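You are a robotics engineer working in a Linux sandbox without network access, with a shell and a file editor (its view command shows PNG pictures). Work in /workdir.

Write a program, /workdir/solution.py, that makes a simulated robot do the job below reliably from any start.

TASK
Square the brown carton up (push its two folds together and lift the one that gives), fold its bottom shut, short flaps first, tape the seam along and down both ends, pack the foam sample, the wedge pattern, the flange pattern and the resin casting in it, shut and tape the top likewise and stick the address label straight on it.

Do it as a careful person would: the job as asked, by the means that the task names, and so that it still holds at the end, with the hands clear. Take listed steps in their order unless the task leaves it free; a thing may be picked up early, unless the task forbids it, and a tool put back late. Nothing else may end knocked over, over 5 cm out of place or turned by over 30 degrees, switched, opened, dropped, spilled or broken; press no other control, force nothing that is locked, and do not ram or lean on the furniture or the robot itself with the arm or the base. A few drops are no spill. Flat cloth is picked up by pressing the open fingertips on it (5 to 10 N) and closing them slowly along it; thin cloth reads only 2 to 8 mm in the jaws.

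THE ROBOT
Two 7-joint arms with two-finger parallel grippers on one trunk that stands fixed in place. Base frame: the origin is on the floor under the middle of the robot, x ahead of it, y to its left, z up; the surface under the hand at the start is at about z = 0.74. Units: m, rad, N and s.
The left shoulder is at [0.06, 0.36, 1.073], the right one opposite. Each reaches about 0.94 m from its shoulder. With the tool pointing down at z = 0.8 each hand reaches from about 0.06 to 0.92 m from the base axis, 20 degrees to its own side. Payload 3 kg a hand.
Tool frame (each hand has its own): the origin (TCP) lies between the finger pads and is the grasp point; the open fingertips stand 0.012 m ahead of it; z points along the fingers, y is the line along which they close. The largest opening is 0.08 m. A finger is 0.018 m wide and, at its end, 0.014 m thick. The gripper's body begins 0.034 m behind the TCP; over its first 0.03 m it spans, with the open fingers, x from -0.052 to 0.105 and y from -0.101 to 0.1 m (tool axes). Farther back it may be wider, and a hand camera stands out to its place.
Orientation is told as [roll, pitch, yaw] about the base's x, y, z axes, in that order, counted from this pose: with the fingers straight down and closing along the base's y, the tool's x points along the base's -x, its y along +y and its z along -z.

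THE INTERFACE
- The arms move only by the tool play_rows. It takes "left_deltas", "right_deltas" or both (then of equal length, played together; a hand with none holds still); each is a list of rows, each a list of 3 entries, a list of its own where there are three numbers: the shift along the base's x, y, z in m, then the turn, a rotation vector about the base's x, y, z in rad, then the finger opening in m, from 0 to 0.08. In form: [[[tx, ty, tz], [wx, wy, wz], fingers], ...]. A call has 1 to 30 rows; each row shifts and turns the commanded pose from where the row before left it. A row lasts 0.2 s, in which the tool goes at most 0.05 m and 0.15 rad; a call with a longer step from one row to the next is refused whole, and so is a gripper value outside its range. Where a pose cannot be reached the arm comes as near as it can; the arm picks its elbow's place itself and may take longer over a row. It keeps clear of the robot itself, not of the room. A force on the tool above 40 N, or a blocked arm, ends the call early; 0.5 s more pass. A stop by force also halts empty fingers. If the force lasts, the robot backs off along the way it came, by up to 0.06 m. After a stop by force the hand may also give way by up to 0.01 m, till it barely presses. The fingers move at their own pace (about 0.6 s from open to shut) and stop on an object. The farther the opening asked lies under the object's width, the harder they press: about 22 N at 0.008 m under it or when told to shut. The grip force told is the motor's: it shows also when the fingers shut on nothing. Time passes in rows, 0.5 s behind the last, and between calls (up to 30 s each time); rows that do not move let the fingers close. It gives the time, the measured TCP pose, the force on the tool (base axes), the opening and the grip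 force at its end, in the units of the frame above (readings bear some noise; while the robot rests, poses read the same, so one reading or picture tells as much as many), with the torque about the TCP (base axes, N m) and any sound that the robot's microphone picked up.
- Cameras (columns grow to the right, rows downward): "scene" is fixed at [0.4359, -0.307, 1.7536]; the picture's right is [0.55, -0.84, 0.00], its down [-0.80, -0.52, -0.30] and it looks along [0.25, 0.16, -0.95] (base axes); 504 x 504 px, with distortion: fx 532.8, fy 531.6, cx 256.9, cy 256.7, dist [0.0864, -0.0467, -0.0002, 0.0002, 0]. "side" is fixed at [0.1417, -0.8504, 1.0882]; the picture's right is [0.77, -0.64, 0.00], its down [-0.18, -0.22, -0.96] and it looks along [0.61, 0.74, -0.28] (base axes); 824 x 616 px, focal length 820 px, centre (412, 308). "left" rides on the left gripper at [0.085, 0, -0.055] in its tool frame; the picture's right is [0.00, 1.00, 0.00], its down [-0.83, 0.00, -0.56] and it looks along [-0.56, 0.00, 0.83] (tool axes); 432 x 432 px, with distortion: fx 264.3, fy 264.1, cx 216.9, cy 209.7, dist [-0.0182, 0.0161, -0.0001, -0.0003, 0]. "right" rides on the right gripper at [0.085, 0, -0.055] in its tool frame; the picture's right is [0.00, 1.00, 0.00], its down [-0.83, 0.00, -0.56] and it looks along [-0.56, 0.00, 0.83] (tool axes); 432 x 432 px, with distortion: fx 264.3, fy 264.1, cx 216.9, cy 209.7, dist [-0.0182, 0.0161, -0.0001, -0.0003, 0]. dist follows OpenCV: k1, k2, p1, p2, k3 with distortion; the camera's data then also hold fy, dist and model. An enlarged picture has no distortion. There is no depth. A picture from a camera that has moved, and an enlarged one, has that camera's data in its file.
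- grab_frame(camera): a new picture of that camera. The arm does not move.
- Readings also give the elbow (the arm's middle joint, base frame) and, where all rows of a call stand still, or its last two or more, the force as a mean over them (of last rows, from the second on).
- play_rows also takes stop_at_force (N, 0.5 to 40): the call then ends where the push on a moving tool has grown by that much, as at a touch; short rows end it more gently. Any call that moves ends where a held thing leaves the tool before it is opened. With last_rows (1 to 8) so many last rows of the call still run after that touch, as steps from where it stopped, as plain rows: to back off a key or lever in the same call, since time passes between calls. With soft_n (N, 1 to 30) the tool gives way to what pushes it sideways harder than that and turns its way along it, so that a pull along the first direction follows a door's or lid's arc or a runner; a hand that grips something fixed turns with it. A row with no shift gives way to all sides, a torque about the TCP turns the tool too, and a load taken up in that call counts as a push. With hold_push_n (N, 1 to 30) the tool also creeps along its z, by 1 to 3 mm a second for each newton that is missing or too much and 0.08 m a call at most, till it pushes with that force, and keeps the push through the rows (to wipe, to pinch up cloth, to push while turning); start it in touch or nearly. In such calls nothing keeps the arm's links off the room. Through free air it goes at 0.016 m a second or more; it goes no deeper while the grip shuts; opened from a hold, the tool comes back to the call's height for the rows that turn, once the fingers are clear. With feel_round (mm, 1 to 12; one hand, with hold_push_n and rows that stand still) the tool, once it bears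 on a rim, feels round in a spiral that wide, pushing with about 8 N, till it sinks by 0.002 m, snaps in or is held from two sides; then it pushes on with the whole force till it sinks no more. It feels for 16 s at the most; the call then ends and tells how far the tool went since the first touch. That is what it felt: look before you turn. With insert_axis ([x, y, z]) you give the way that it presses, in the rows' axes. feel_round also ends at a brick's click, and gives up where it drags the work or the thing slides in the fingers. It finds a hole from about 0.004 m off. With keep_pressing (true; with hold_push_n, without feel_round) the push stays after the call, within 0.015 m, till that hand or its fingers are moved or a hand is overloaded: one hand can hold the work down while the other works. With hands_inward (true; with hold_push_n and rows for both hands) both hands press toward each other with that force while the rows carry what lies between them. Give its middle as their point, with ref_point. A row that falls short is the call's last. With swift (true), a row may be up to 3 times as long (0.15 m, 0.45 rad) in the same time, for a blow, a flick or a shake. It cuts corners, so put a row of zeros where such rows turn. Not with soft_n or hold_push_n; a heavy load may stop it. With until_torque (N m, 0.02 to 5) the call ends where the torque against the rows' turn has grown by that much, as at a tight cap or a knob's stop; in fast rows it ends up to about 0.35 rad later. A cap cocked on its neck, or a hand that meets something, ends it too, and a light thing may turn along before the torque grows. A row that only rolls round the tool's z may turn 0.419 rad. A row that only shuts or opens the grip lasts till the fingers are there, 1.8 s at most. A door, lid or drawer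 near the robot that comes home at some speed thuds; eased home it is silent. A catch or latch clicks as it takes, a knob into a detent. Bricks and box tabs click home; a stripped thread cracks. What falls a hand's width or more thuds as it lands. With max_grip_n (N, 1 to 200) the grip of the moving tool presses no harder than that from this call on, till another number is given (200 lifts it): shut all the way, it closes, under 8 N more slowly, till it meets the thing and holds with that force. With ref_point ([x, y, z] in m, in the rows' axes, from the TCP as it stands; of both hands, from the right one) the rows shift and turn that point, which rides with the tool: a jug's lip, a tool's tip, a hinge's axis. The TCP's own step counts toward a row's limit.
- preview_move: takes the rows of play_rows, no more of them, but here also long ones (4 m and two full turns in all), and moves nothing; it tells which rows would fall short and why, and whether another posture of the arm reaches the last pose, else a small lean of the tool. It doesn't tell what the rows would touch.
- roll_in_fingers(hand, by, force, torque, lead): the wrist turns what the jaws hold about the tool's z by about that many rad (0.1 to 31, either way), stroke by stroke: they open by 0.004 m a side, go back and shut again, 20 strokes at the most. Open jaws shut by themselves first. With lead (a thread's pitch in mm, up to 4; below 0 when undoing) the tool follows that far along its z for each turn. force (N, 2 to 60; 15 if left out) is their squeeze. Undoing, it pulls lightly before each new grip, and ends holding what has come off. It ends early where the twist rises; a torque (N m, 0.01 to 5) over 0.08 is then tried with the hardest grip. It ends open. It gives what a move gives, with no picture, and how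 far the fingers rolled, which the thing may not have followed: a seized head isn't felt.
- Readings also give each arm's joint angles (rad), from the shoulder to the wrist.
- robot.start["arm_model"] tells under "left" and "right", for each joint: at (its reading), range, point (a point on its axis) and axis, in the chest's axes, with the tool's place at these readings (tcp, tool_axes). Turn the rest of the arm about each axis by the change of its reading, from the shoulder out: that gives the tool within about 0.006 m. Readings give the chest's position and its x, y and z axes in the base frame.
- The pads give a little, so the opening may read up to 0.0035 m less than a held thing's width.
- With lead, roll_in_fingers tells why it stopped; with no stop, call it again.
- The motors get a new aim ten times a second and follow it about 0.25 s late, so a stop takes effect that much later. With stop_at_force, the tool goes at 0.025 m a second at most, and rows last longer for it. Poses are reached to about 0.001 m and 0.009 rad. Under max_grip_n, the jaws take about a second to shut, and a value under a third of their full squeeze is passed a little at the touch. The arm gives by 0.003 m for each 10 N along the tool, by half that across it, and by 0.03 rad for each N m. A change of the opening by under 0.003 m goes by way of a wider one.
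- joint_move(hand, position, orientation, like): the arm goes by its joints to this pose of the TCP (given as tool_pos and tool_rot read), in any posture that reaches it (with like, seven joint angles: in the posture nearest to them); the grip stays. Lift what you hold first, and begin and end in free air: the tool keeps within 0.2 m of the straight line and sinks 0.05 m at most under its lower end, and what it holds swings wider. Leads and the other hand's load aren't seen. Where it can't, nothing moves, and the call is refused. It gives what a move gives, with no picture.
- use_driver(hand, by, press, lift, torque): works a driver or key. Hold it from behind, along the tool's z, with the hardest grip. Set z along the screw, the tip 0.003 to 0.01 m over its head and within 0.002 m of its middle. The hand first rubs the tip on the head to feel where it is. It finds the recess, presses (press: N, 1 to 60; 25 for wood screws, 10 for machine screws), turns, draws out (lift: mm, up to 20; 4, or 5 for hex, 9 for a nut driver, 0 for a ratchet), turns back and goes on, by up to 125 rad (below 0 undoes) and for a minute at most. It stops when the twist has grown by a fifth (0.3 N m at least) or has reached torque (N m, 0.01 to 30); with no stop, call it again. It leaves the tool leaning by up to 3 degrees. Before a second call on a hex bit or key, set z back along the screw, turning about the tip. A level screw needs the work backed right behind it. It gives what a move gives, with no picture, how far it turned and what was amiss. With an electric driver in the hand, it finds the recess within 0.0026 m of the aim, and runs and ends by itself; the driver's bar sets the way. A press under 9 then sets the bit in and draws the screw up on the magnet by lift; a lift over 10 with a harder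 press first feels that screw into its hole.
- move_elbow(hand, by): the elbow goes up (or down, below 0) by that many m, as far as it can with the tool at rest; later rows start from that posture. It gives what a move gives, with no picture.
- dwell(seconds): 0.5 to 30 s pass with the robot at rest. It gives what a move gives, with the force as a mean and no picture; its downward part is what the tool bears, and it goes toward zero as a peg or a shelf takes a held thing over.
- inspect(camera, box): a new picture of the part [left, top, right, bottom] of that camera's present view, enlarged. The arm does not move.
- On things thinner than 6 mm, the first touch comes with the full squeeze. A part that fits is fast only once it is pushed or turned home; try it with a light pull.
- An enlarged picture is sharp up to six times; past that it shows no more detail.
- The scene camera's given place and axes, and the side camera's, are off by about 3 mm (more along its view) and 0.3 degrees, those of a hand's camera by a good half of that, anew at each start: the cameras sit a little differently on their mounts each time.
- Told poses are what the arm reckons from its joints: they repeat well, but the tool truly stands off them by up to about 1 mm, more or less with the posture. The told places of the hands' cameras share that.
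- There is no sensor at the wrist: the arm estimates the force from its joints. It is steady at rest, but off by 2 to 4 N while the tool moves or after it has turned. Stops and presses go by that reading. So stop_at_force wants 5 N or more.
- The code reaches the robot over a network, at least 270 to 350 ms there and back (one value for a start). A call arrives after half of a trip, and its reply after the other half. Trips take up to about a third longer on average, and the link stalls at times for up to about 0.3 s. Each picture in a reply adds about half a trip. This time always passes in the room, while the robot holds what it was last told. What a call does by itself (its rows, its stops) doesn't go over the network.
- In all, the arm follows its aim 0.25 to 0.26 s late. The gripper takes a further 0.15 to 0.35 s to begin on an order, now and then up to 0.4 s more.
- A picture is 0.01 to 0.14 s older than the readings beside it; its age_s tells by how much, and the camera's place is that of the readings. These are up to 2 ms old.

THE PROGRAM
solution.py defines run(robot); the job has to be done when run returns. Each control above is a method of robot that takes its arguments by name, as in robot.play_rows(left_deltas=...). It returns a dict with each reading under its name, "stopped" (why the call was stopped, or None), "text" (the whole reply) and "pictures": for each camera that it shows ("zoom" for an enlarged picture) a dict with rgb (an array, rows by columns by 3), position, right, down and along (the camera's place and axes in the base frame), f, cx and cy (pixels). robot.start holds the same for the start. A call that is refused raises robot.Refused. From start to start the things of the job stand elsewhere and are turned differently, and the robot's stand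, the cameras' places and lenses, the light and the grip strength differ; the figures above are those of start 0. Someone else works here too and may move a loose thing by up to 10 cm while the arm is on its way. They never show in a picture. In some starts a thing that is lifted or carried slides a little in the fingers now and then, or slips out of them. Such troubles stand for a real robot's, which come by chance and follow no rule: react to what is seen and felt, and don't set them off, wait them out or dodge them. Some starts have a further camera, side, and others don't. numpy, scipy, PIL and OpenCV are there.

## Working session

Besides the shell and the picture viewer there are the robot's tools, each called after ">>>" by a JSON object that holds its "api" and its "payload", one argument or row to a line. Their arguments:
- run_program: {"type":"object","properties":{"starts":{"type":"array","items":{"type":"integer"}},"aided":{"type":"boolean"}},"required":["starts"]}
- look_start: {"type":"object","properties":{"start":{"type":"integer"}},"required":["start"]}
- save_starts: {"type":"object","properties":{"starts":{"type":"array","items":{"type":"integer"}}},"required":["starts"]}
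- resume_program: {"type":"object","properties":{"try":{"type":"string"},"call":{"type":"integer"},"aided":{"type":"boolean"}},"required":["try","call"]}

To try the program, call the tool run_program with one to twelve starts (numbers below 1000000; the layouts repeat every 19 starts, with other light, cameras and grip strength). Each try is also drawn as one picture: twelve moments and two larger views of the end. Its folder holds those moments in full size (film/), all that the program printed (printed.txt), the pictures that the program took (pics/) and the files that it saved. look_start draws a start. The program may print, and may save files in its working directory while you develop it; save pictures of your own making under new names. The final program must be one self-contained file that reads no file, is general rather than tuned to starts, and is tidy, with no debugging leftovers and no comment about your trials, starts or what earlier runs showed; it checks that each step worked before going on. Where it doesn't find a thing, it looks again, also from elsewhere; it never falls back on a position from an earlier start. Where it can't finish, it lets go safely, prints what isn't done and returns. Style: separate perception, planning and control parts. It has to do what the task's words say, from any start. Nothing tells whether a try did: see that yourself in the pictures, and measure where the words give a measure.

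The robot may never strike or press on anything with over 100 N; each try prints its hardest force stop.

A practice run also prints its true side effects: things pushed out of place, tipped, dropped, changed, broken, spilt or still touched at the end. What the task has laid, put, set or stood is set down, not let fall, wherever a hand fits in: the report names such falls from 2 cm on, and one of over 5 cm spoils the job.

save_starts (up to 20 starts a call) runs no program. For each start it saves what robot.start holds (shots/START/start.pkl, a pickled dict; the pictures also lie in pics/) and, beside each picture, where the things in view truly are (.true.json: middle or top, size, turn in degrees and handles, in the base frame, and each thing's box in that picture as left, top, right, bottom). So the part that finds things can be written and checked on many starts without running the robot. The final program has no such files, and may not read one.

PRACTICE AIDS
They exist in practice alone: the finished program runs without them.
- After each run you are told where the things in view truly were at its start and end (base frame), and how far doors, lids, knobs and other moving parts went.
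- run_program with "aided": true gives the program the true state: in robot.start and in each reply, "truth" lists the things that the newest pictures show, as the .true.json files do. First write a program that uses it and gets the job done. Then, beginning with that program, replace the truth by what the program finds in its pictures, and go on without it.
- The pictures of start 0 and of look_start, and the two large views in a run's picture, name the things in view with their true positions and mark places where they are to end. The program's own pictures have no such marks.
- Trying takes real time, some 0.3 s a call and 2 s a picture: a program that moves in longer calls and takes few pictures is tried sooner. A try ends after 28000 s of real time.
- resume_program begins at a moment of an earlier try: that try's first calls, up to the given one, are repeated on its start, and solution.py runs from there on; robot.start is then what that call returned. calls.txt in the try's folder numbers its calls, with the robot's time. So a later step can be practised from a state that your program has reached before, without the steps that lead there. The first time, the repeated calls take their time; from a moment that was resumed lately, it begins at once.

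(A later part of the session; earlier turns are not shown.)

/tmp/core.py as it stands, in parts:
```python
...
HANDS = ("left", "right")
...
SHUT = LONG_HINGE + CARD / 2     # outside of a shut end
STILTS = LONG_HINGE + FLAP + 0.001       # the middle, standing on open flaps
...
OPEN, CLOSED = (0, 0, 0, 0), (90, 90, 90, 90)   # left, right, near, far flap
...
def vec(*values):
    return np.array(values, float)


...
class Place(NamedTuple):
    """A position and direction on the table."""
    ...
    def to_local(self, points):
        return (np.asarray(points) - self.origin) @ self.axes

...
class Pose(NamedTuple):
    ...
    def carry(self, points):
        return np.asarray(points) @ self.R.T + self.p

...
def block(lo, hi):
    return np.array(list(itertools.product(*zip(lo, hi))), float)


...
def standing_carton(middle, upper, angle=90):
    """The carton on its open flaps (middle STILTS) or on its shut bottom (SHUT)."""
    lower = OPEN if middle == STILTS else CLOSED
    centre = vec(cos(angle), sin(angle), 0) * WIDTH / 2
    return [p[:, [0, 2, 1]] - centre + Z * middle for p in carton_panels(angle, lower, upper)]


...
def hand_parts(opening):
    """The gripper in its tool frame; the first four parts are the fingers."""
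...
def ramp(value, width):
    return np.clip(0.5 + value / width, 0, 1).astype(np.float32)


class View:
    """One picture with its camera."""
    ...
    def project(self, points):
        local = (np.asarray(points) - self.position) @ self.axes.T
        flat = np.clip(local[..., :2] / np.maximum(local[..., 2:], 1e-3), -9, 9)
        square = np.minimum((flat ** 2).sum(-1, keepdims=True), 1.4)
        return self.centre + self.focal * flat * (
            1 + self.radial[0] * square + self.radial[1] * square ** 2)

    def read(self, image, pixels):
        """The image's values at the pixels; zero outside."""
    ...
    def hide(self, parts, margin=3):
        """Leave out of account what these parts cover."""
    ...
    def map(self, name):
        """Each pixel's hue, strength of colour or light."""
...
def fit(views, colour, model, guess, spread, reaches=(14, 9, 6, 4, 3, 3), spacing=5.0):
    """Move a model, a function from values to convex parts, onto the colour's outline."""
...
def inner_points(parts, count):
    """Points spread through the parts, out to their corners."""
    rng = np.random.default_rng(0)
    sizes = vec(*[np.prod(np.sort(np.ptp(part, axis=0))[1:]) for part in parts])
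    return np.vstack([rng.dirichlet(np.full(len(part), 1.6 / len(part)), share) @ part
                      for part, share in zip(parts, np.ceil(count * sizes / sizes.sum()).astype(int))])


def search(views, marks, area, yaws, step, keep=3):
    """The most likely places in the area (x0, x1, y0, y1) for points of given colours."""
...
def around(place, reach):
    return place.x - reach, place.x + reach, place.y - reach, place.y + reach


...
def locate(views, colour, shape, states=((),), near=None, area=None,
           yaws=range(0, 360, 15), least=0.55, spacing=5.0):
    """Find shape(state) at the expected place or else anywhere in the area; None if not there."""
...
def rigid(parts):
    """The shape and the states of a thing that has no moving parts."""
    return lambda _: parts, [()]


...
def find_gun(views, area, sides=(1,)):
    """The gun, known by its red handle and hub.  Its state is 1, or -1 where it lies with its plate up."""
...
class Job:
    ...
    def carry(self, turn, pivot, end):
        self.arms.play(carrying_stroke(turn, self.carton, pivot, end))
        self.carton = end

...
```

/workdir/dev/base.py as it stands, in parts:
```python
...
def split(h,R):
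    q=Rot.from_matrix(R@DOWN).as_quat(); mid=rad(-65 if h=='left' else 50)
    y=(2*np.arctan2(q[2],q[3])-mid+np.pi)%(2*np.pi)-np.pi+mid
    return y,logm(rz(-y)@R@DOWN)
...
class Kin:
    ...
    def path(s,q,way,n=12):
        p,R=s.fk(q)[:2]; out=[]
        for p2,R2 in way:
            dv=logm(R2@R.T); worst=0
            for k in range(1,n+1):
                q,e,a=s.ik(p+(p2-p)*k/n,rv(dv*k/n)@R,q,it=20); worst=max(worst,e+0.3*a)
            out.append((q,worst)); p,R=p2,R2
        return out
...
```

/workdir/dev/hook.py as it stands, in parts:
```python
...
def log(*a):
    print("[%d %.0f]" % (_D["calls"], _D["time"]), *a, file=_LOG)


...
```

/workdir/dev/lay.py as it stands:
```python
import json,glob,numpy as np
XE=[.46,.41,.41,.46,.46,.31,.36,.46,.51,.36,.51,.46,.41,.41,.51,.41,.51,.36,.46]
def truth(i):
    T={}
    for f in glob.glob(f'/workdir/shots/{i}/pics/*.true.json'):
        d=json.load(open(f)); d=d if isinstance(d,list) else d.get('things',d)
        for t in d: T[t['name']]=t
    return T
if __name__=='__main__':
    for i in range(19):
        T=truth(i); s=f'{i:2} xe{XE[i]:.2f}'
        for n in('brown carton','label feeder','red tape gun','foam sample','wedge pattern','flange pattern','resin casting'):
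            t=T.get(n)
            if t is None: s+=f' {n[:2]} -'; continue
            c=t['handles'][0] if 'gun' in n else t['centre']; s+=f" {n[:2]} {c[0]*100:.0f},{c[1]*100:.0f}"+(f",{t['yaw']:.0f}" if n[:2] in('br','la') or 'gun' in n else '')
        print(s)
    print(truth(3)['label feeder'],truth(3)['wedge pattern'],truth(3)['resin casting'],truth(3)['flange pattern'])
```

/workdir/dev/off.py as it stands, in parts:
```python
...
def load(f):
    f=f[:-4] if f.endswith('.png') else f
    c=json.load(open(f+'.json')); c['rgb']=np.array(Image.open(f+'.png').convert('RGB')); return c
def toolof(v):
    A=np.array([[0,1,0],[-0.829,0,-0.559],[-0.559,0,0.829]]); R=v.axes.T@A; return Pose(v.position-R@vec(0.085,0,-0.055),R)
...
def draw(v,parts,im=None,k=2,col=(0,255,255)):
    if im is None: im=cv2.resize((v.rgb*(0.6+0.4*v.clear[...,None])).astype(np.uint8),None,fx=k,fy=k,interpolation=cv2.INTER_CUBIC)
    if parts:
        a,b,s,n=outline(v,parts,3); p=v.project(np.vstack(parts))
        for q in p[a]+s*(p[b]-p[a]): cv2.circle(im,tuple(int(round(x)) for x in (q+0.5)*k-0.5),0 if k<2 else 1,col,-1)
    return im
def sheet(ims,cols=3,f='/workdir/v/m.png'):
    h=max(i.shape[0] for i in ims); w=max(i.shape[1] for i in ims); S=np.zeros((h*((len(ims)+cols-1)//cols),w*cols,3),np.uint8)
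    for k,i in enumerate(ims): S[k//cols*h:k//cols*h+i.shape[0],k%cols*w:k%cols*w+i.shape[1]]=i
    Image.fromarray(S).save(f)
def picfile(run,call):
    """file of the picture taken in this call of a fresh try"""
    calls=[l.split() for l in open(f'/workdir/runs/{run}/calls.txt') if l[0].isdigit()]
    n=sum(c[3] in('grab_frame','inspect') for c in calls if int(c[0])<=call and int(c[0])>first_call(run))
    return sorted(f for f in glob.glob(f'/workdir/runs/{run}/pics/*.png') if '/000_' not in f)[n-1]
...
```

```bash
cd /workdir && for s in 40 42 44 56; do grep -E " SEE |FIND_ITEM" runs/055_start$s/log.txt | grep -o " d[-0-9.]*,[-0-9.]*,[-0-9.]*" | head -24 | tr -d '\n'; echo; done; cat dev/off.py | head -70
```

```text
 d-0.6,-0.1,-1.7 d0.9,0.8,1.2 d1.2,0.5,32.2 d1.0,0.6,-0.8 d-0.8,-0.5,30.7 d-0.7,-0.8,0.1 d-2.5,1.1,-0.0 d-0.1,-5.5,-0.5 d0.1,-5.7,-0.1 d-0.1,-1.7,0.6 d0.4,-2.3,0.5 d1.4,-2.5,-0.0 d-0.3,-4.0,-0.3 d-0.5,-6.4,-0.0 d0.3,-7.1,-0.1 d0.6,-3.4,0.5 d-0.1,-3.4,0.5 d1.2,-3.4,0.3 d1.2,-3.2,0.4 d0.7,-2.8,0.6 d1.5,-4.2,-0.0 d1.4,-3.9,-0.0 d0.5,-3.1,0.3 d0.9,-4.1,-0.2
 d-0.2,-0.2,0.3 d0.2,2.7,0.2 d-0.7,-0.1,-61.3 d-0.1,0.0,1.6 d0.1,-0.9,-61.4 d0.0,-0.0,0.2 d-0.1,-4.2,0.4 d-1.0,-4.2,0.6 d-0.9,-4.2,0.6 d-0.6,-1.6,0.1 d-0.7,-1.4,0.1 d1.6,-2.1,0.2 d0.9,-5.1,-0.4 d2.1,-4.2,0.4 d0.7,-2.8,0.1 d0.6,-3.1,-0.0 d2.0,-2.8,0.0 d1.8,-2.8,0.1 d0.8,-2.9,0.7 d0.2,-2.4,-0.1 d0.4,-1.8,-0.1 d0.6,-2.0,-0.1 d0.6,-2.1,0.5 d-0.1,0.2,-0.1
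 d-2.5,2.9,-0.7 d-1.9,2.9,1.4 d-0.7,2.1,4.2 d-1.1,1.6,0.8 d0.5,1.3,1.2 d0.8,0.2,0.9 d-1.0,2.6,1.2 d7.7,-4.2,-23.6 d4.1,2.0,-10.9 d3.0,0.7,-14.3 d1.4,0.6,0.9 d0.7,1.6,-0.1 d0.2,1.8,0.9 d1.3,3.2,2.9 d11.4,-1.5,-21.3 d7.4,0.7,-170.0 d4.3,1.7,-19.6 d1.4,-2.7,1.1 d0.2,-1.9,6.8 d-0.2,0.0,0.3 d0.4,-1.7,-0.2 d-0.0,2.1,0.4 d-0.1,2.1,0.3 d1.6,0.9,-0.3
 d-3.1,0.6,-0.6 d-3.4,1.2,0.1 d-2.7,0.3,83.5 d-3.2,0.0,-0.2 d-0.8,2.7,78.3 d-1.7,-1.7,0.6 d-1.8,-1.2,0.3 d-0.7,4.0,-0.3 d-0.4,4.3,-0.3 d0.4,0.4,-0.4 d0.5,0.8,-0.3 d-0.2,-2.5,0.0 d0.5,-0.2,0.5 d-1.2,1.9,0.2 d-1.4,1.7,0.3 d-0.1,2.0,0.4 d-0.8,0.9,0.4 d-1.0,0.7,0.4 d-0.5,0.5,0.2 d-1.1,1.4,0.5 d-0.7,-0.3,0.3 d-0.3,-0.8,0.3 d0.2,0.4,0.1 d-1.2,1.9,-0.3
import sys,glob,json,time,pickle; sys.path.insert(0,'/workdir/dev')
exec(open('/tmp/core.py').read())
from lay import XE,truth
from PIL import Image
np.set_printoptions(precision=3,suppress=True,linewidth=170)
def load(f):
    f=f[:-4] if f.endswith('.png') else f
    c=json.load(open(f+'.json')); c['rgb']=np.array(Image.open(f+'.png').convert('RGB')); return c
def toolof(v):
    A=np.array([[0,1,0],[-0.829,0,-0.559],[-0.559,0,0.829]]); R=v.axes.T@A; return Pose(v.position-R@vec(0.085,0,-0.055),R)
def handview(f,opening=0.08,white=None):
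    v=View(load(f),white); P=toolof(v); v.hide([P.carry(p) for p in hand_parts(opening)[:4]]); return v
def draw(v,parts,im=None,k=2,col=(0,255,255)):
    if im is None: im=cv2.resize((v.rgb*(0.6+0.4*v.clear[...,None])).astype(np.uint8),None,fx=k,fy=k,interpolation=cv2.INTER_CUBIC)
    if parts:
        a,b,s,n=outline(v,parts,3); p=v.project(np.vstack(parts))
        for q in p[a]+s*(p[b]-p[a]): cv2.circle(im,tuple(int(round(x)) for x in (q+0.5)*k-0.5),0 if k<2 else 1,col,-1)
    return im
def sheet(ims,cols=3,f='/workdir/v/m.png'):
    h=max(i.shape[0] for i in ims); w=max(i.shape[1] for i in ims); S=np.zeros((h*((len(ims)+cols-1)//cols),w*cols,3),np.uint8)
    for k,i in enumerate(ims): S[k//cols*h:k//cols*h+i.shape[0],k%cols*w:k%cols*w+i.shape[1]]=i
    Image.fromarray(S).save(f)
def picfile(run,call):
    """file of the picture taken in this call of a fresh try"""
    calls=[l.split() for l in open(f'/workdir/runs/{run}/calls.txt') if l[0].isdigit()]
    n=sum(c[3] in('grab_frame','inspect') for c in calls if int(c[0])<=call and int(c[0])>first_call(run))
    return sorted(f for f in glob.glob(f'/workdir/runs/{run}/pics/*.png') if '/000_' not in f)[n-1]
def first_call(run):
    return int(open(f'/workdir/runs/{run}/log.txt').readline()[1:].split()[0])
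def sees(run,pat='SEE '):
    for l in open(f'/workdir/runs/{run}/log.txt'):
        if re.search(pat,l) and ' SEE ' in l and 'FAIL' not in l:
            w=l.split(); c=int(w[0][1:]); x,y,a=map(float,w[4].split(',')); yield c,Place(x/1000,y/1000,a),[handview(picfile(run,c-1)),handview(picfile(run,c))],l
```

```bash
cd /workdir && sed -n 1,233p src/2_perception.py
```

```text
# ======================================================================
# Perception: colours, outlines and model fitting
# ======================================================================

# Hue, its tolerance and the least strength, against the table as white.
COLOURS = {"card": (34, 14, 0.18), "tape": (37, 12, 0.57), "gun": (17, 32, 0.52),
           "red": (0, 17, 0.30), "yellow": (54, 11, 0.36), "green": (172, 22, 0.17),
           "blue": (-146, 22, 0.30)}
NEAR = 0.3                       # in pictures from nearer than this, more pixels of error are allowed


def ramp(value, width):
    return np.clip(0.5 + value / width, 0, 1).astype(np.float32)


class View:
    """One picture with its camera."""

    def __init__(self, picture, white=None):
        self.position = np.array(picture["position"], float)
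        self.axes = np.array([picture[key] for key in ("right", "down", "along")], float)
        self.focal = vec(picture["f"], picture.get("fy", picture["f"]))
        self.centre = vec(picture["cx"], picture["cy"]) - 0.5
        self.radial = picture.get("dist", (0, 0))[:2]
        self.rgb = cv2.GaussianBlur(np.asarray(picture["rgb"], np.float32), (0, 0), 0.6)
        self.clear = np.ones(self.rgb.shape[:2], np.float32)
        self.white = self.table_colour() if white is None else white
        self.maps = {}

    def project(self, points):
        local = (np.asarray(points) - self.position) @ self.axes.T
        flat = np.clip(local[..., :2] / np.maximum(local[..., 2:], 1e-3), -9, 9)
        square = np.minimum((flat ** 2).sum(-1, keepdims=True), 1.4)
        return self.centre + self.focal * flat * (
            1 + self.radial[0] * square + self.radial[1] * square ** 2)

    def read(self, image, pixels):
        """The image's values at the pixels; zero outside."""
        pixels = np.asarray(pixels, np.float32)
        flat = pixels.reshape(-1, 2)
        padded = np.zeros((len(flat) // 1024 * 1024 + 1024, 2), np.float32)
        padded[:len(flat)] = flat
        values = cv2.remap(image, padded.reshape(-1, 1024, 2), None, cv2.INTER_LINEAR)
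        values = values.reshape(len(padded), -1)[:len(flat)]
        return values.reshape(pixels.shape[:-1] + image.shape[2:])

    def hide(self, parts, margin=3):
        """Leave out of account what these parts cover."""
        for part in parts:
            if ((part - self.position) @ self.axes[2]).min() < 0.01:
                continue
            hull = cv2.convexHull(np.round(self.project(part)).astype(np.int32))
            cv2.fillConvexPoly(self.clear, hull, 0)
            cv2.polylines(self.clear, [hull], True, 0, 2 * margin)

    def table_colour(self):
        """The colour of the bright, least tinted ground in front of the robot."""
        ground = np.mgrid[0.3:0.9:0.01, -0.7:0.3:0.01, TABLE:TABLE + 0.5].reshape(3, -1).T
        colours = self.read(self.rgb, self.project(ground))
        colours = colours[colours.min(1) > 15]
        if len(colours) < 100:
            colours = self.rgb.reshape(-1, 3) + 1
        colours = colours[colours.sum(1) >= np.percentile(colours.sum(1), 40)]
        warmth = np.log(colours[:, 0] / colours[:, 2])
        return np.median(colours[warmth < np.percentile(warmth, 15) + 0.2], axis=0)

    def map(self, name):
        """Each pixel's hue, strength of colour or light."""
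        if not self.maps:
            level = self.rgb / self.white
            red, green, blue = np.moveaxis(np.log(level + 0.04), -1, 0)
            a, b = red - (green + blue) / 2, (green - blue) * 0.866
            self.maps = {"hue": np.degrees(np.arctan2(b, a)).astype(np.float32),
                         "strength": np.hypot(a, b).astype(np.float32),
                         "light": level.mean(-1).astype(np.float32)}
        return self.maps[name]

    def likeness(self, colour):
        """For each pixel, from 0 to 1, how much it looks like the named colour."""
        if colour not in self.maps:
            hue, strength, light = (self.map(name) for name in ("hue", "strength", "light"))
            if colour == "pale":
                self.maps[colour] = ramp(light - 0.58, 0.2) * ramp(0.22 - strength, 0.1)
            elif colour == "dark":
                self.maps[colour] = ramp(0.55 - light, 0.2) * ramp(0.45 - strength, 0.1)
            else:
                middle, tolerance, least = COLOURS[colour]
                self.maps[colour] = (ramp(tolerance - np.abs(wrap(hue - middle)), tolerance / 2)
                                     * ramp(strength - least, least) * ramp(light - 0.07, 0.06))
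        return self.maps[colour]

    def find_edges(self, colour, pixels, normals, reach):
        """How far along each normal the colour ends, and whether it does."""
        steps = np.arange(-reach - 3, reach + 3.01, 0.5)
        lines = pixels[:, None] + normals[:, None] * steps[:, None]
        profile = self.read(self.likeness(colour), lines) * 1.0
        usable = self.read(self.clear, lines) > 0.99
        total = np.cumsum(profile, axis=1)
        middle = np.arange(6, len(steps) - 6)
        fall = (total[:, middle - 1] - total[:, middle - 6]
                - total[:, middle + 5] + total[:, middle]) / 5
        fall *= usable[:, middle - 5] & usable[:, middle + 5]
        best = (fall * (1 - 0.35 * np.abs(steps[middle]) / reach)).argmax(1)
        rows = np.arange(len(pixels))
        window = self.read(self.rgb, lines[rows[:, None], middle[best, None] + np.arange(-5, 6)])
        change = np.einsum("nkc,nc->nk", np.diff(window, axis=1), window[:, -1] - window[:, 0])
        weight = np.maximum(change, 0) ** 2 + 1e-6
        fine = weight @ (np.arange(-4.5, 5) / 2) / weight.sum(1)
        return steps[middle[best]] + fine, fall[rows, best] > 0.35


def outline(view, parts, spacing=5.0):
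    """Points on the visible outline of convex parts: two corners, a share and a normal each."""
    pixels = view.project(np.vstack(parts))
    starts = np.cumsum([0] + [len(part) for part in parts])
    hulls, found = [], []
    for start, stop in zip(starts, starts[1:]):
        ring = start + cv2.convexHull(pixels[start:stop].astype(np.float32),
                                      returnPoints=False).ravel()
        edges = pixels[np.roll(ring, -1)] - pixels[ring]
        lengths = np.linalg.norm(edges, axis=1) + 1e-9
        normals = np.column_stack([edges[:, 1], -edges[:, 0]]) / lengths[:, None]
        hulls.append((normals, (normals * pixels[ring]).sum(1)))
        marks = np.arange(spacing / 2, min(lengths.sum(), 4000), spacing)
        ends = np.cumsum(lengths)
        edge = np.searchsorted(ends, marks)
        found.append((ring[edge], np.roll(ring, -1)[edge],
                      1 - (ends[edge] - marks) / lengths[edge], normals[edge]))
    first, second, share, normals = (np.concatenate(column) for column in zip(*found))
    spots = pixels[first] + share[:, None] * (pixels[second] - pixels[first])
    keep = ((view.read(view.clear, spots + 3 * normals) > 0.99)
            & (view.read(view.clear, spots - 3 * normals) > 0.99))
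    for planes, offsets in hulls:
        for gap in (0.7, 3.0):
            keep &= ((spots + gap * normals) @ planes.T - offsets).max(1) > 0
    return first[keep], second[keep], share[keep, None], normals[keep]


class Fit(NamedTuple):
    values: np.ndarray
    score: float                 # share of the visible outline that was matched
    count: int                   # number of visible outline points


def fit(views, colour, model, guess, spread, reaches=(14, 9, 6, 4, 3, 3), spacing=5.0):
    """Move a model, a function from values to convex parts, onto the colour's outline."""
    guess, spread = np.array(guess, float), np.array(spread, float)
    values, score, count = guess, 0.0, 0
    for reach in reaches:
        parts = model(values)
        clouds = np.array([np.vstack(parts)] + [np.vstack(model(values + step))
                                                for step in np.diag(spread * 0.01)])
        slopes, errors, count = [], [], 0
        for view in views:
            zoom = np.clip(NEAR / np.linalg.norm(clouds[0].mean(0) - view.position), 1, 2.5)
            first, second, share, normals = outline(view, parts, spacing * zoom)
            if not len(first):
                continue
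            pixels = view.project(clouds)
            spots = pixels[:, first] + share * (pixels[:, second] - pixels[:, first])
            offsets, seen = view.find_edges(colour, spots[0], normals, round(reach * zoom))
            slopes.append((((spots[1:] - spots[0]) * normals).sum(-1).T / 0.01)[seen] / zoom)
            errors.append(offsets[seen] / zoom)
            count += len(first)
        if sum(map(len, errors)) < 6:
            return Fit(values, 0.0, count)
        slopes, errors = np.vstack(slopes), np.concatenate(errors)
        step = np.zeros(len(values))
        for width in (reach, reach / 2, reach / 3, reach / 4):
            weighted = slopes.T / (1 + ((errors - slopes @ step) / width) ** 2)
            step = np.linalg.solve(weighted @ slopes + 4 * np.eye(len(step)),
                                   weighted @ errors - 4 * (values - guess) / spread)
        values = values + step * spread
        score = np.sum(np.abs(errors - slopes @ step) < max(1.6, spacing / 2)) / count
    return Fit(values, score, count)


def placed(parts):
    """The model of rigid parts standing at (x, y, yaw)."""
    return lambda values: [Place(*values[:3]).to_base(part) for part in parts]


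def evidence(views, colour, points):
    """From -1 to 1, whether the views show the colour at the points; 0 where unseen."""
    total, weight = 0.0, 0.0
    for view in views:
        pixels = view.project(points)
        clear = view.read(view.clear, pixels)
        total = total + clear * (2 * view.read(view.likeness(colour), pixels) - 1)
        weight = weight + clear
    return total / np.maximum(weight, 1)


def inner_points(parts, count):
    """Points spread through the parts, out to their corners."""
    rng = np.random.default_rng(0)
    sizes = vec(*[np.prod(np.sort(np.ptp(part, axis=0))[1:]) for part in parts])
    return np.vstack([rng.dirichlet(np.full(len(part), 1.6 / len(part)), share) @ part
                      for part, share in zip(parts, np.ceil(count * sizes / sizes.sum()).astype(int))])


def search(views, marks, area, yaws, step, keep=3):
    """The most likely places in the area (x0, x1, y0, y1) for points of given colours."""
    grid = np.mgrid[area[0]:area[1]:step, area[2]:area[3]:step, TABLE:TABLE + 0.5].reshape(3, -1).T
    total = sum(len(points) for _, points in marks)
    found = []
    for yaw in yaws:
        turned = [(colour, points @ spin(Z, yaw).T) for colour, points in marks]
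        colour, points = turned[0]
        sample = points[::max(1, len(points) // 8)]
        spots = grid[evidence(views, colour, grid[:, None] + sample).mean(1) > -0.2]
        if len(spots):
            scores = sum(evidence(views, colour, spots[:, None] + points).sum(1)
                         for colour, points in turned) / total
            found += [(scores[i], Place(*spots[i, :2], yaw)) for i in np.argsort(-scores)[:40]]
    best = []
    for score, place in sorted(found, reverse=True):
        if len(best) < keep and score > 0.1 and not any(place.near(other, 0.04, 40) for other in best):
            best.append(place)
    return best


def around(place, reach):
    return place.x - reach, place.x + reach, place.y - reach, place.y + reach


def best_fit(views, colour, model, guesses, spread, least, **options):
    """The best of the fits from several guesses, or None where none is good."""
    fits = [fit(views, colour, model, guess, spread, **options) for guess in guesses]
    fits = [f for f in fits if f.score >= least and f.count >= 12]
    return max(fits, key=lambda f: f.score, default=None)
```

```bash
cd /workdir && cat > /tmp/f1.py <<'E'
exec(open('/workdir/dev/off.py').read())
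ims=[]
for r in ('055_start40','055_start42','055_start44'):
    for h in ('left','right'):
        f=sorted(glob.glob(f'/workdir/runs/{r}/pics/*_{h}.png'))[1]
        v=View(load(f)); P=toolof(v)
        im=draw(v,[P.carry(p) for p in hand_parts(0.08)[:4]],k=2)
        ims.append(im[330:760])
sheet(ims,2)
E
python3 /tmp/f1.py
```

```text
(no output)
```

View /workdir/v/m.png

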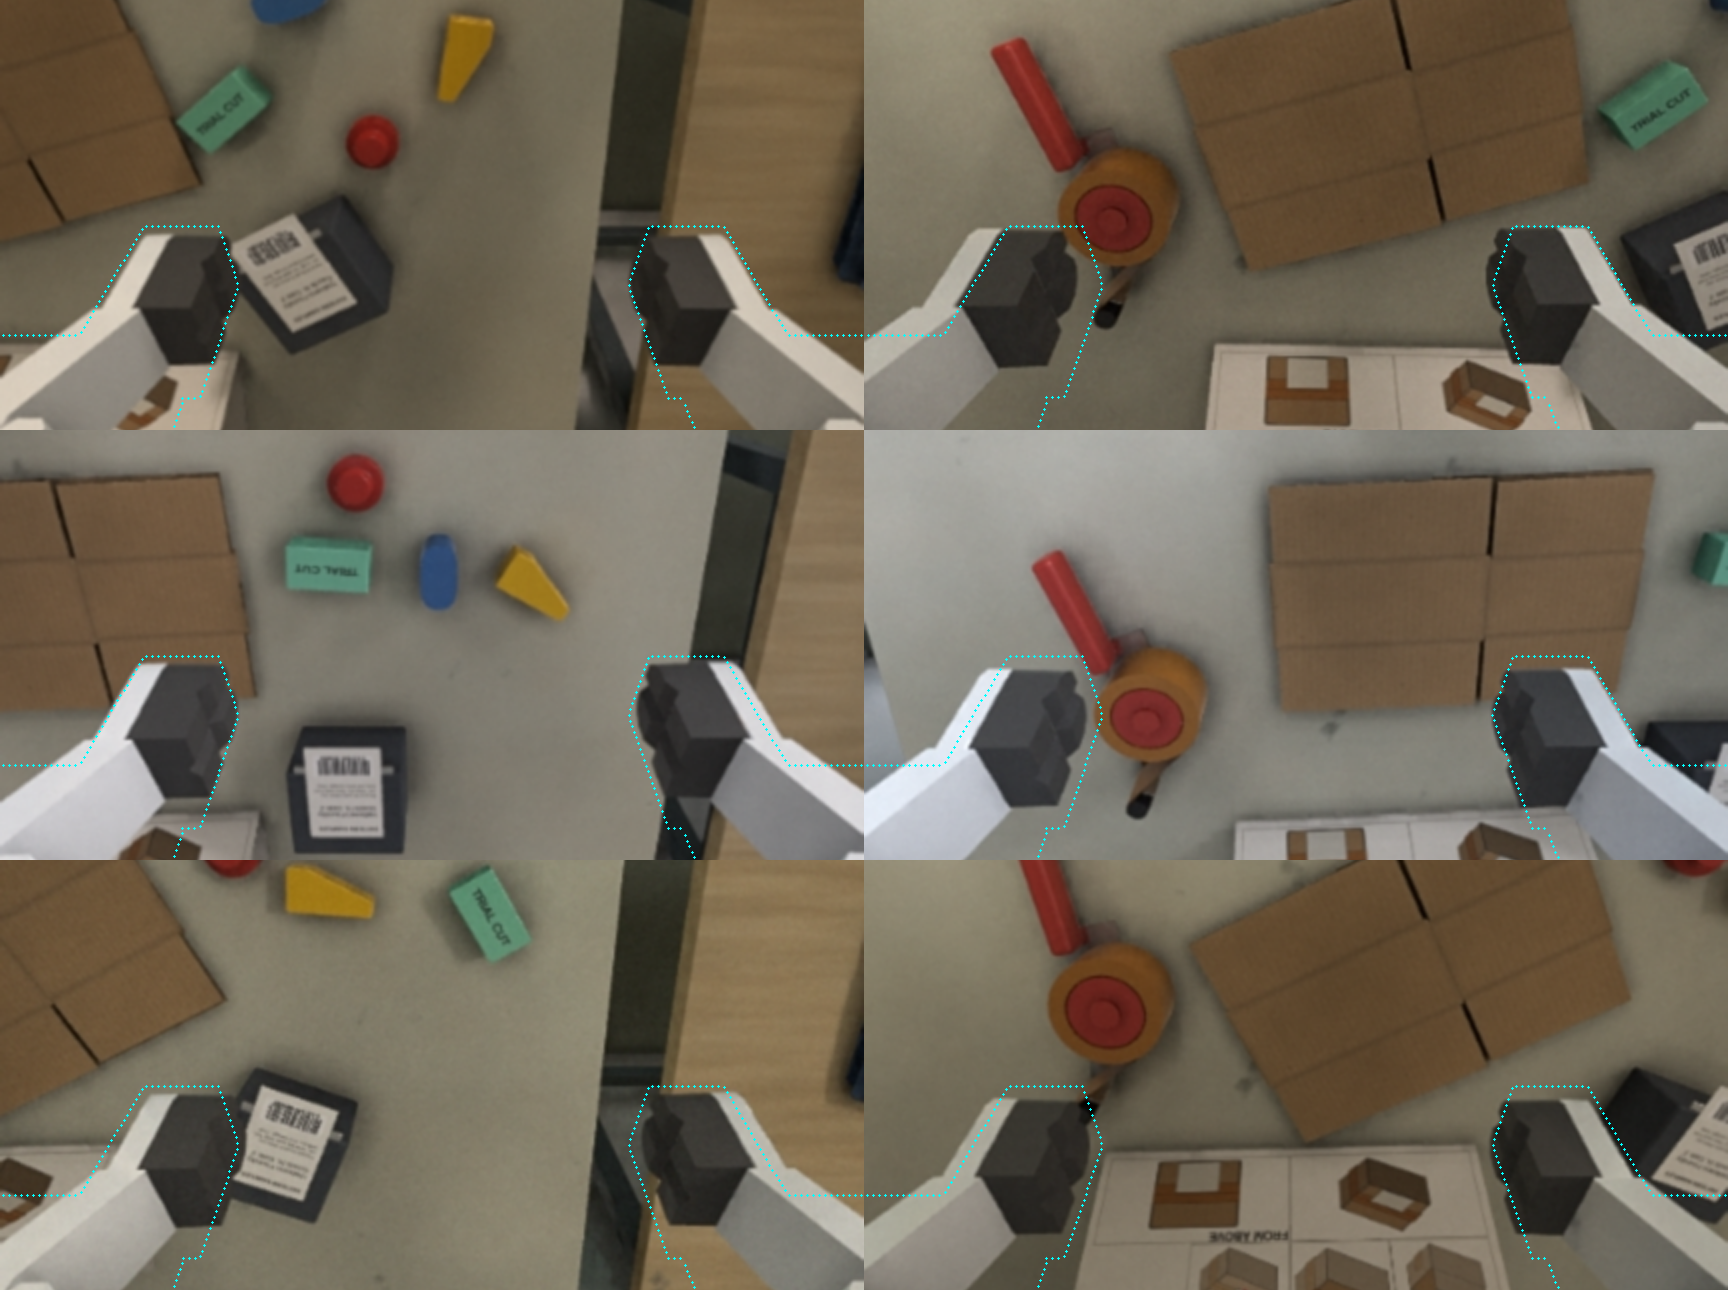

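```bash
cd /workdir && cat > /tmp/f2.py <<'E'
exec(open('/workdir/dev/off.py').read())
import os
runs={}
for d in sorted(glob.glob('/workdir/runs/0[3-5]*_start*')):
    if os.path.exists(d+'/ck0.pkl') and len(glob.glob(d+'/pics/*_left.png'))>3: runs[int(d.split('start')[1])]=d
print(sorted(runs))
views=[]
for n,d in sorted(runs.items()):
    for h in ('left','right'):
        for f in sorted(glob.glob(f'{d}/pics/*_{h}.png'))[1:3]:
            v=View(load(f)); views.append((n,h,v,toolof(v)))
pickle.dump([(n,h,d) for n,d in runs.items() for h in HANDS],open('/tmp/runs.pkl','wb'))
def pads(g):
    b=block((-g[0],0.04+g[4],g[1]),(g[0],0.04+g[2],g[3])); return [b,b*(1,-1,1)]
g=vec(0.009,-0.009,0.009,0.009,0.001)
for it in range(4):
    out=[];sc=[]
    for n,h,v,P in views:
        f=fit([v],'dark',lambda s:[P.carry(p-s) for p in pads(g)],(0,0,0),(0.003,)*3,reaches=(6,4,3,2,1.5,1.5),spacing=1.5)
        out.append(f.values); sc.append(f.score)
    out=np.array(out); m=out.mean(0); out0=out-m
    dg=[]
    for (n,h,v,P),s in zip(views,out0):
        f=fit([v],'dark',lambda q:[P.carry(p-s) for p in pads(q)],g,(0.002,)*5,reaches=(4,3,2,1.5,1.5),spacing=1.5); dg.append(f.values)
    print('mean',m*1000,'sd',out.std(0)*1000,'pairdiff',np.abs(out[::2]-out[1::2]).max(0)*1000,'score',np.percentile(sc,[0,10,50]))
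    g=np.median(dg,0); print('g',g*1000)
ims=[draw(v,[P.carry(p-s) for p in pads(g)],k=3)[600:950] for (n,h,v,P),s in list(zip(views,out0))[::17][:5]]
sheet(ims,1)
E
python3 /tmp/f2.py
```

```text
[0, 1, 2, 3, 4, 5, 6, 7, 8, 9, 10, 12, 13, 14, 15, 17, 18, 19, 20, 21, 22, 24, 26, 27, 28, 29, 30, 31, 32, 40, 41, 42, 43, 44, 47, 48, 52, 53, 54, 55, 56]
mean [-0.446  0.08  -3.791] sd [1.573 1.114 1.758] pairdiff [5.526 2.596 5.778] score [0.333 0.466 0.673]
g [ 8.64  -5.628  9.497 10.146  0.167]
mean [-0.056  0.158 -0.691] sd [1.457 1.088 1.663] pairdiff [3.792 2.214 2.655] score [0.378 0.585 0.811]
g [ 8.529 -4.962  9.629 10.492  0.009]
mean [-0.065  0.164 -0.084] sd [1.446 1.086 1.664] pairdiff [3.759 2.128 2.824] score [0.415 0.587 0.809]
g [ 8.508 -4.903  9.684 10.567 -0.021]
mean [-0.037  0.166 -0.033] sd [1.444 1.085 1.664] pairdiff [3.812 2.149 2.768] score [0.431 0.587 0.81 ]
g [ 8.495 -4.888  9.71  10.582 -0.027]
```

View /workdir/v/m.png

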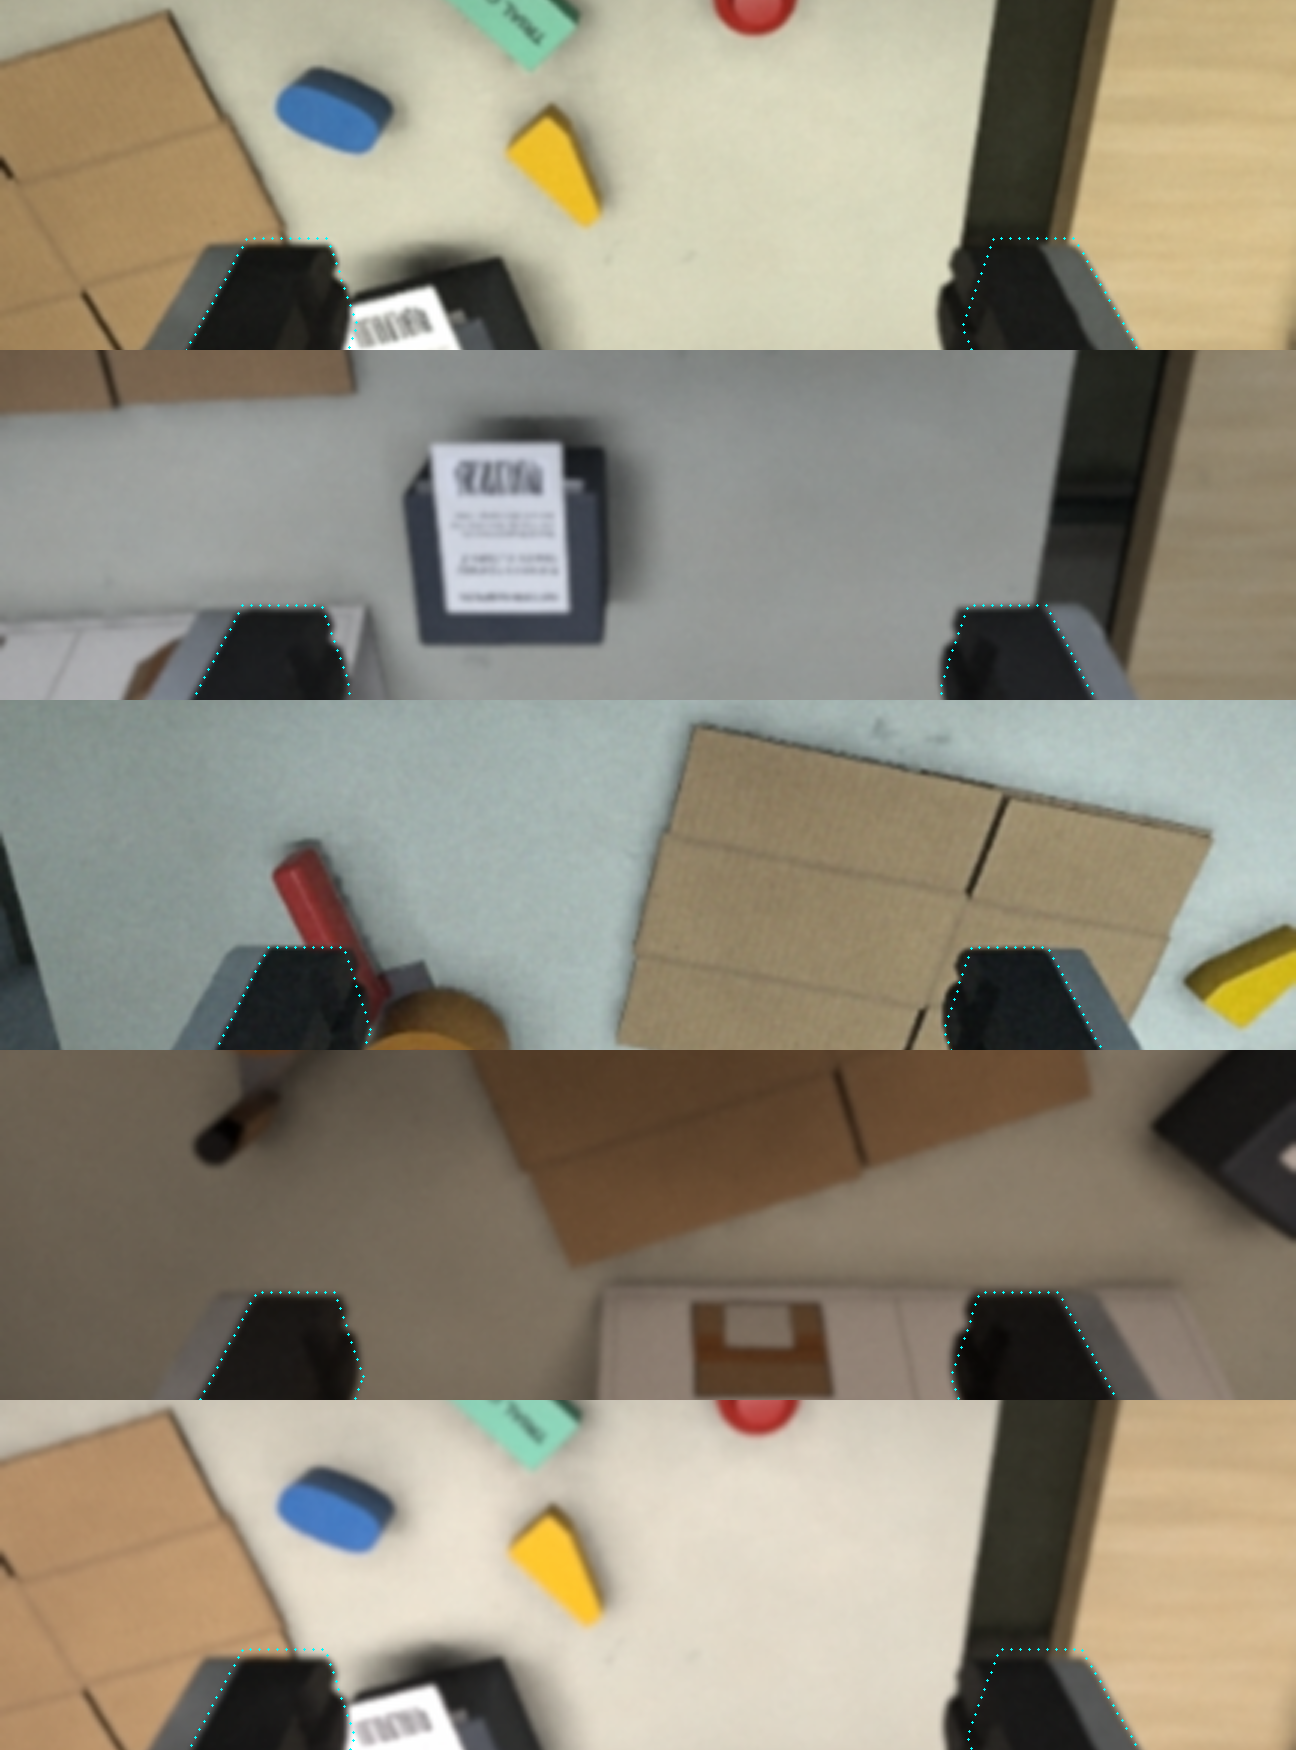

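```bash
cd /workdir && python3 - <<'E'
s=open('/tmp/f2.py').read()
s=s.replace("g=vec(0.009,-0.009,0.009,0.009,0.001)","""g=vec(0.0085,-0.0049,0.0097,0.0106,0.0)
for n,h,v,P in views:
    light=v.map('light'); level=np.median(v.read(light,v.project(P.carry(inner_points(pads(g),60)))))
    v.maps['dark']=ramp(1.9*level-light,level)""").replace("[600:950]","[780:1200]").replace("[:5]","[:4]").replace("print(sorted(runs))","")
s+="""
d=np.abs(out[::2]-out[1::2])*1000; print(np.percentile(d,[50,90,97],axis=0))
pickle.dump({(n,h):(a+b)/2 for (n,h,_,_),a,b in zip(views[::2],out[::2],out[1::2])},open('/tmp/shifts.pkl','wb'))
"""
open('/tmp/f2.py','w').write(s)
E
python3 /tmp/f2.py
```

```text
mean [ 0.162  0.232 -0.375] sd [1.366 1.027 1.666] pairdiff [0.48  0.255 0.589] score [0.51  0.776 0.935]
g [ 8.881 -4.566  9.298 10.353  0.037]
mean [-0.08   0.224  0.004] sd [1.393 1.037 1.742] pairdiff [0.223 0.169 0.362] score [0.52  0.767 0.941]
g [ 9.003 -4.57   9.246 10.178  0.065]
mean [-0.081  0.224 -0.01 ] sd [1.398 1.041 1.758] pairdiff [0.208 0.12  0.343] score [0.529 0.774 0.936]
g [ 9.045 -4.575  9.23  10.115  0.074]
mean [-0.08   0.224 -0.018] sd [1.401 1.042 1.763] pairdiff [0.184 0.117 0.328] score [0.52  0.767 0.933]
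g [ 9.055 -4.574  9.226 10.101  0.08 ]
[[0.03  0.026 0.049]
 [0.089 0.059 0.119]
 [0.115 0.082 0.147]]
```

View /workdir/v/m.png

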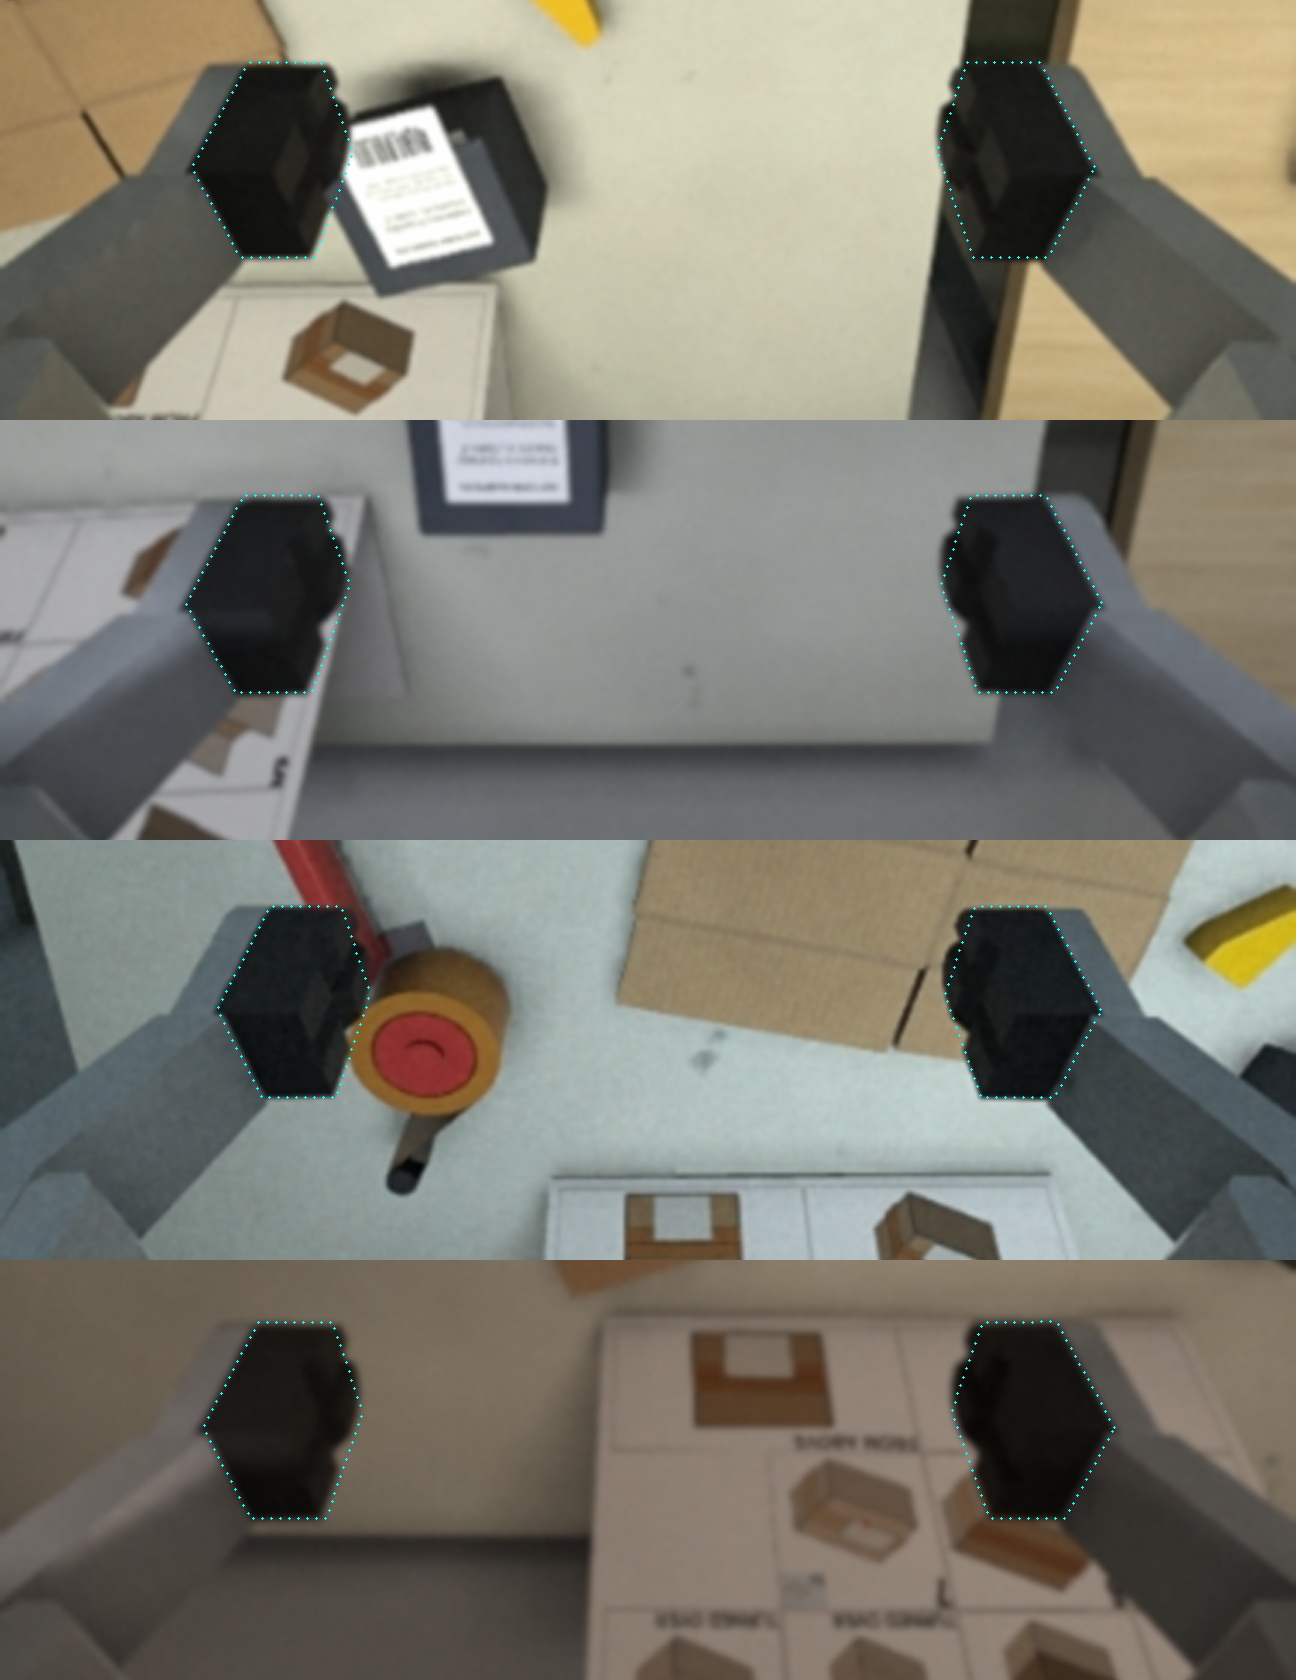

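```bash
cd /workdir && cat > /tmp/f3.py <<'E'
exec(open('/workdir/dev/off.py').read())
import os
from multiprocessing import Pool
S=pickle.load(open('/tmp/shifts.pkl','rb'))
def hv(f,n,use):
    h='left' if 'left' in f else 'right'
    v=View(load(f)); P=toolof(v)
    if use: v.position=v.position+P.R@S[n,h]
    v.hide([P.carry(p) for p in hand_parts(0.08)[:4]]); return v
def one(d):
    run=os.path.basename(d); n=int(d.split('start')[1]); out=[]; k=0
    for l in open(d+'/log.txt'):
        w=l.split(); c=int(w[0][1:]) if w[0][0]=='[' and w[0][1:].isdigit() else 0
        if 'FIND_GUN ' in l and w[4][0]=='d' and c>20 and 'side 1' in l:
            p=vec(*map(float,w[3].split(','))); e=vec(*map(float,w[4][1:].split(','))); t=p-e; T=Place(t[0]/1000,t[1]/1000,t[2]); r=[]
            for use in (0,1):
                f=find_gun([hv(picfile(run,c),n,use)],around(T,0.05))
                if f: r.append(vec(*(T.to_local(f.place.origin)[:2]*1000)))
            if len(r)==2: out.append(('gun',n,*r))
        if ' SEE ' in l and 'see_shut_carton' in l and 'stage 0' in l and ' h' in l and 'label' not in l and k<4:
            m=re.search(r' d(\S+) h(\d+)',l); p=vec(*map(float,w[4].split(','))); t=p-vec(*map(float,m[1].split(','))); T=Place(t[0]/1000,t[1]/1000,t[2]); r=[]; k+=1
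            mid=STILTS if int(m[2])>100 else SHUT
            for use in (0,1):
                f=locate([hv(picfile(run,c-1),n,use),hv(picfile(run,c),n,use)],'card',*rigid(standing_carton(mid,CLOSED)),T)
                if f: r.append(T.to_local(f.place.origin)[:2]*1000)
            if len(r)==2: out.append(('carton%d'%(mid*1000),n,*r))
    return out
with Pool(8) as p: R=sum(p.map(one,sorted(glob.glob('/workdir/runs/055_*')+glob.glob('/workdir/runs/054_*'))),[])
for kind in sorted({r[0] for r in R}):
    for i in (2,3):
        a=np.array([r[i] for r in R if r[0]==kind]); print(kind,len(a),'cal' if i==3 else 'raw','mean',a.mean(0),'sd',a.std(0),'max',np.abs(a).max(0))
E
nproc; python3 /tmp/f3.py
```

```text
2
carton129 30 raw mean [0.007 1.422] sd [1.516 0.889] max [3.784 2.953]
carton129 30 cal mean [-0.321  0.953] sd [1.29  0.751] max [2.686 2.115]
carton49 10 raw mean [-0.569  1.202] sd [1.558 0.963] max [3.189 2.32 ]
carton49 10 cal mean [-0.511  0.618] sd [1.589 0.621] max [2.938 1.604]
gun 43 raw mean [ 0.277 -0.916] sd [1.842 1.445] max [3.626 4.187]
gun 43 cal mean [ 0.227 -0.02 ] sd [1.237 0.9  ] max [2.521 1.697]
```

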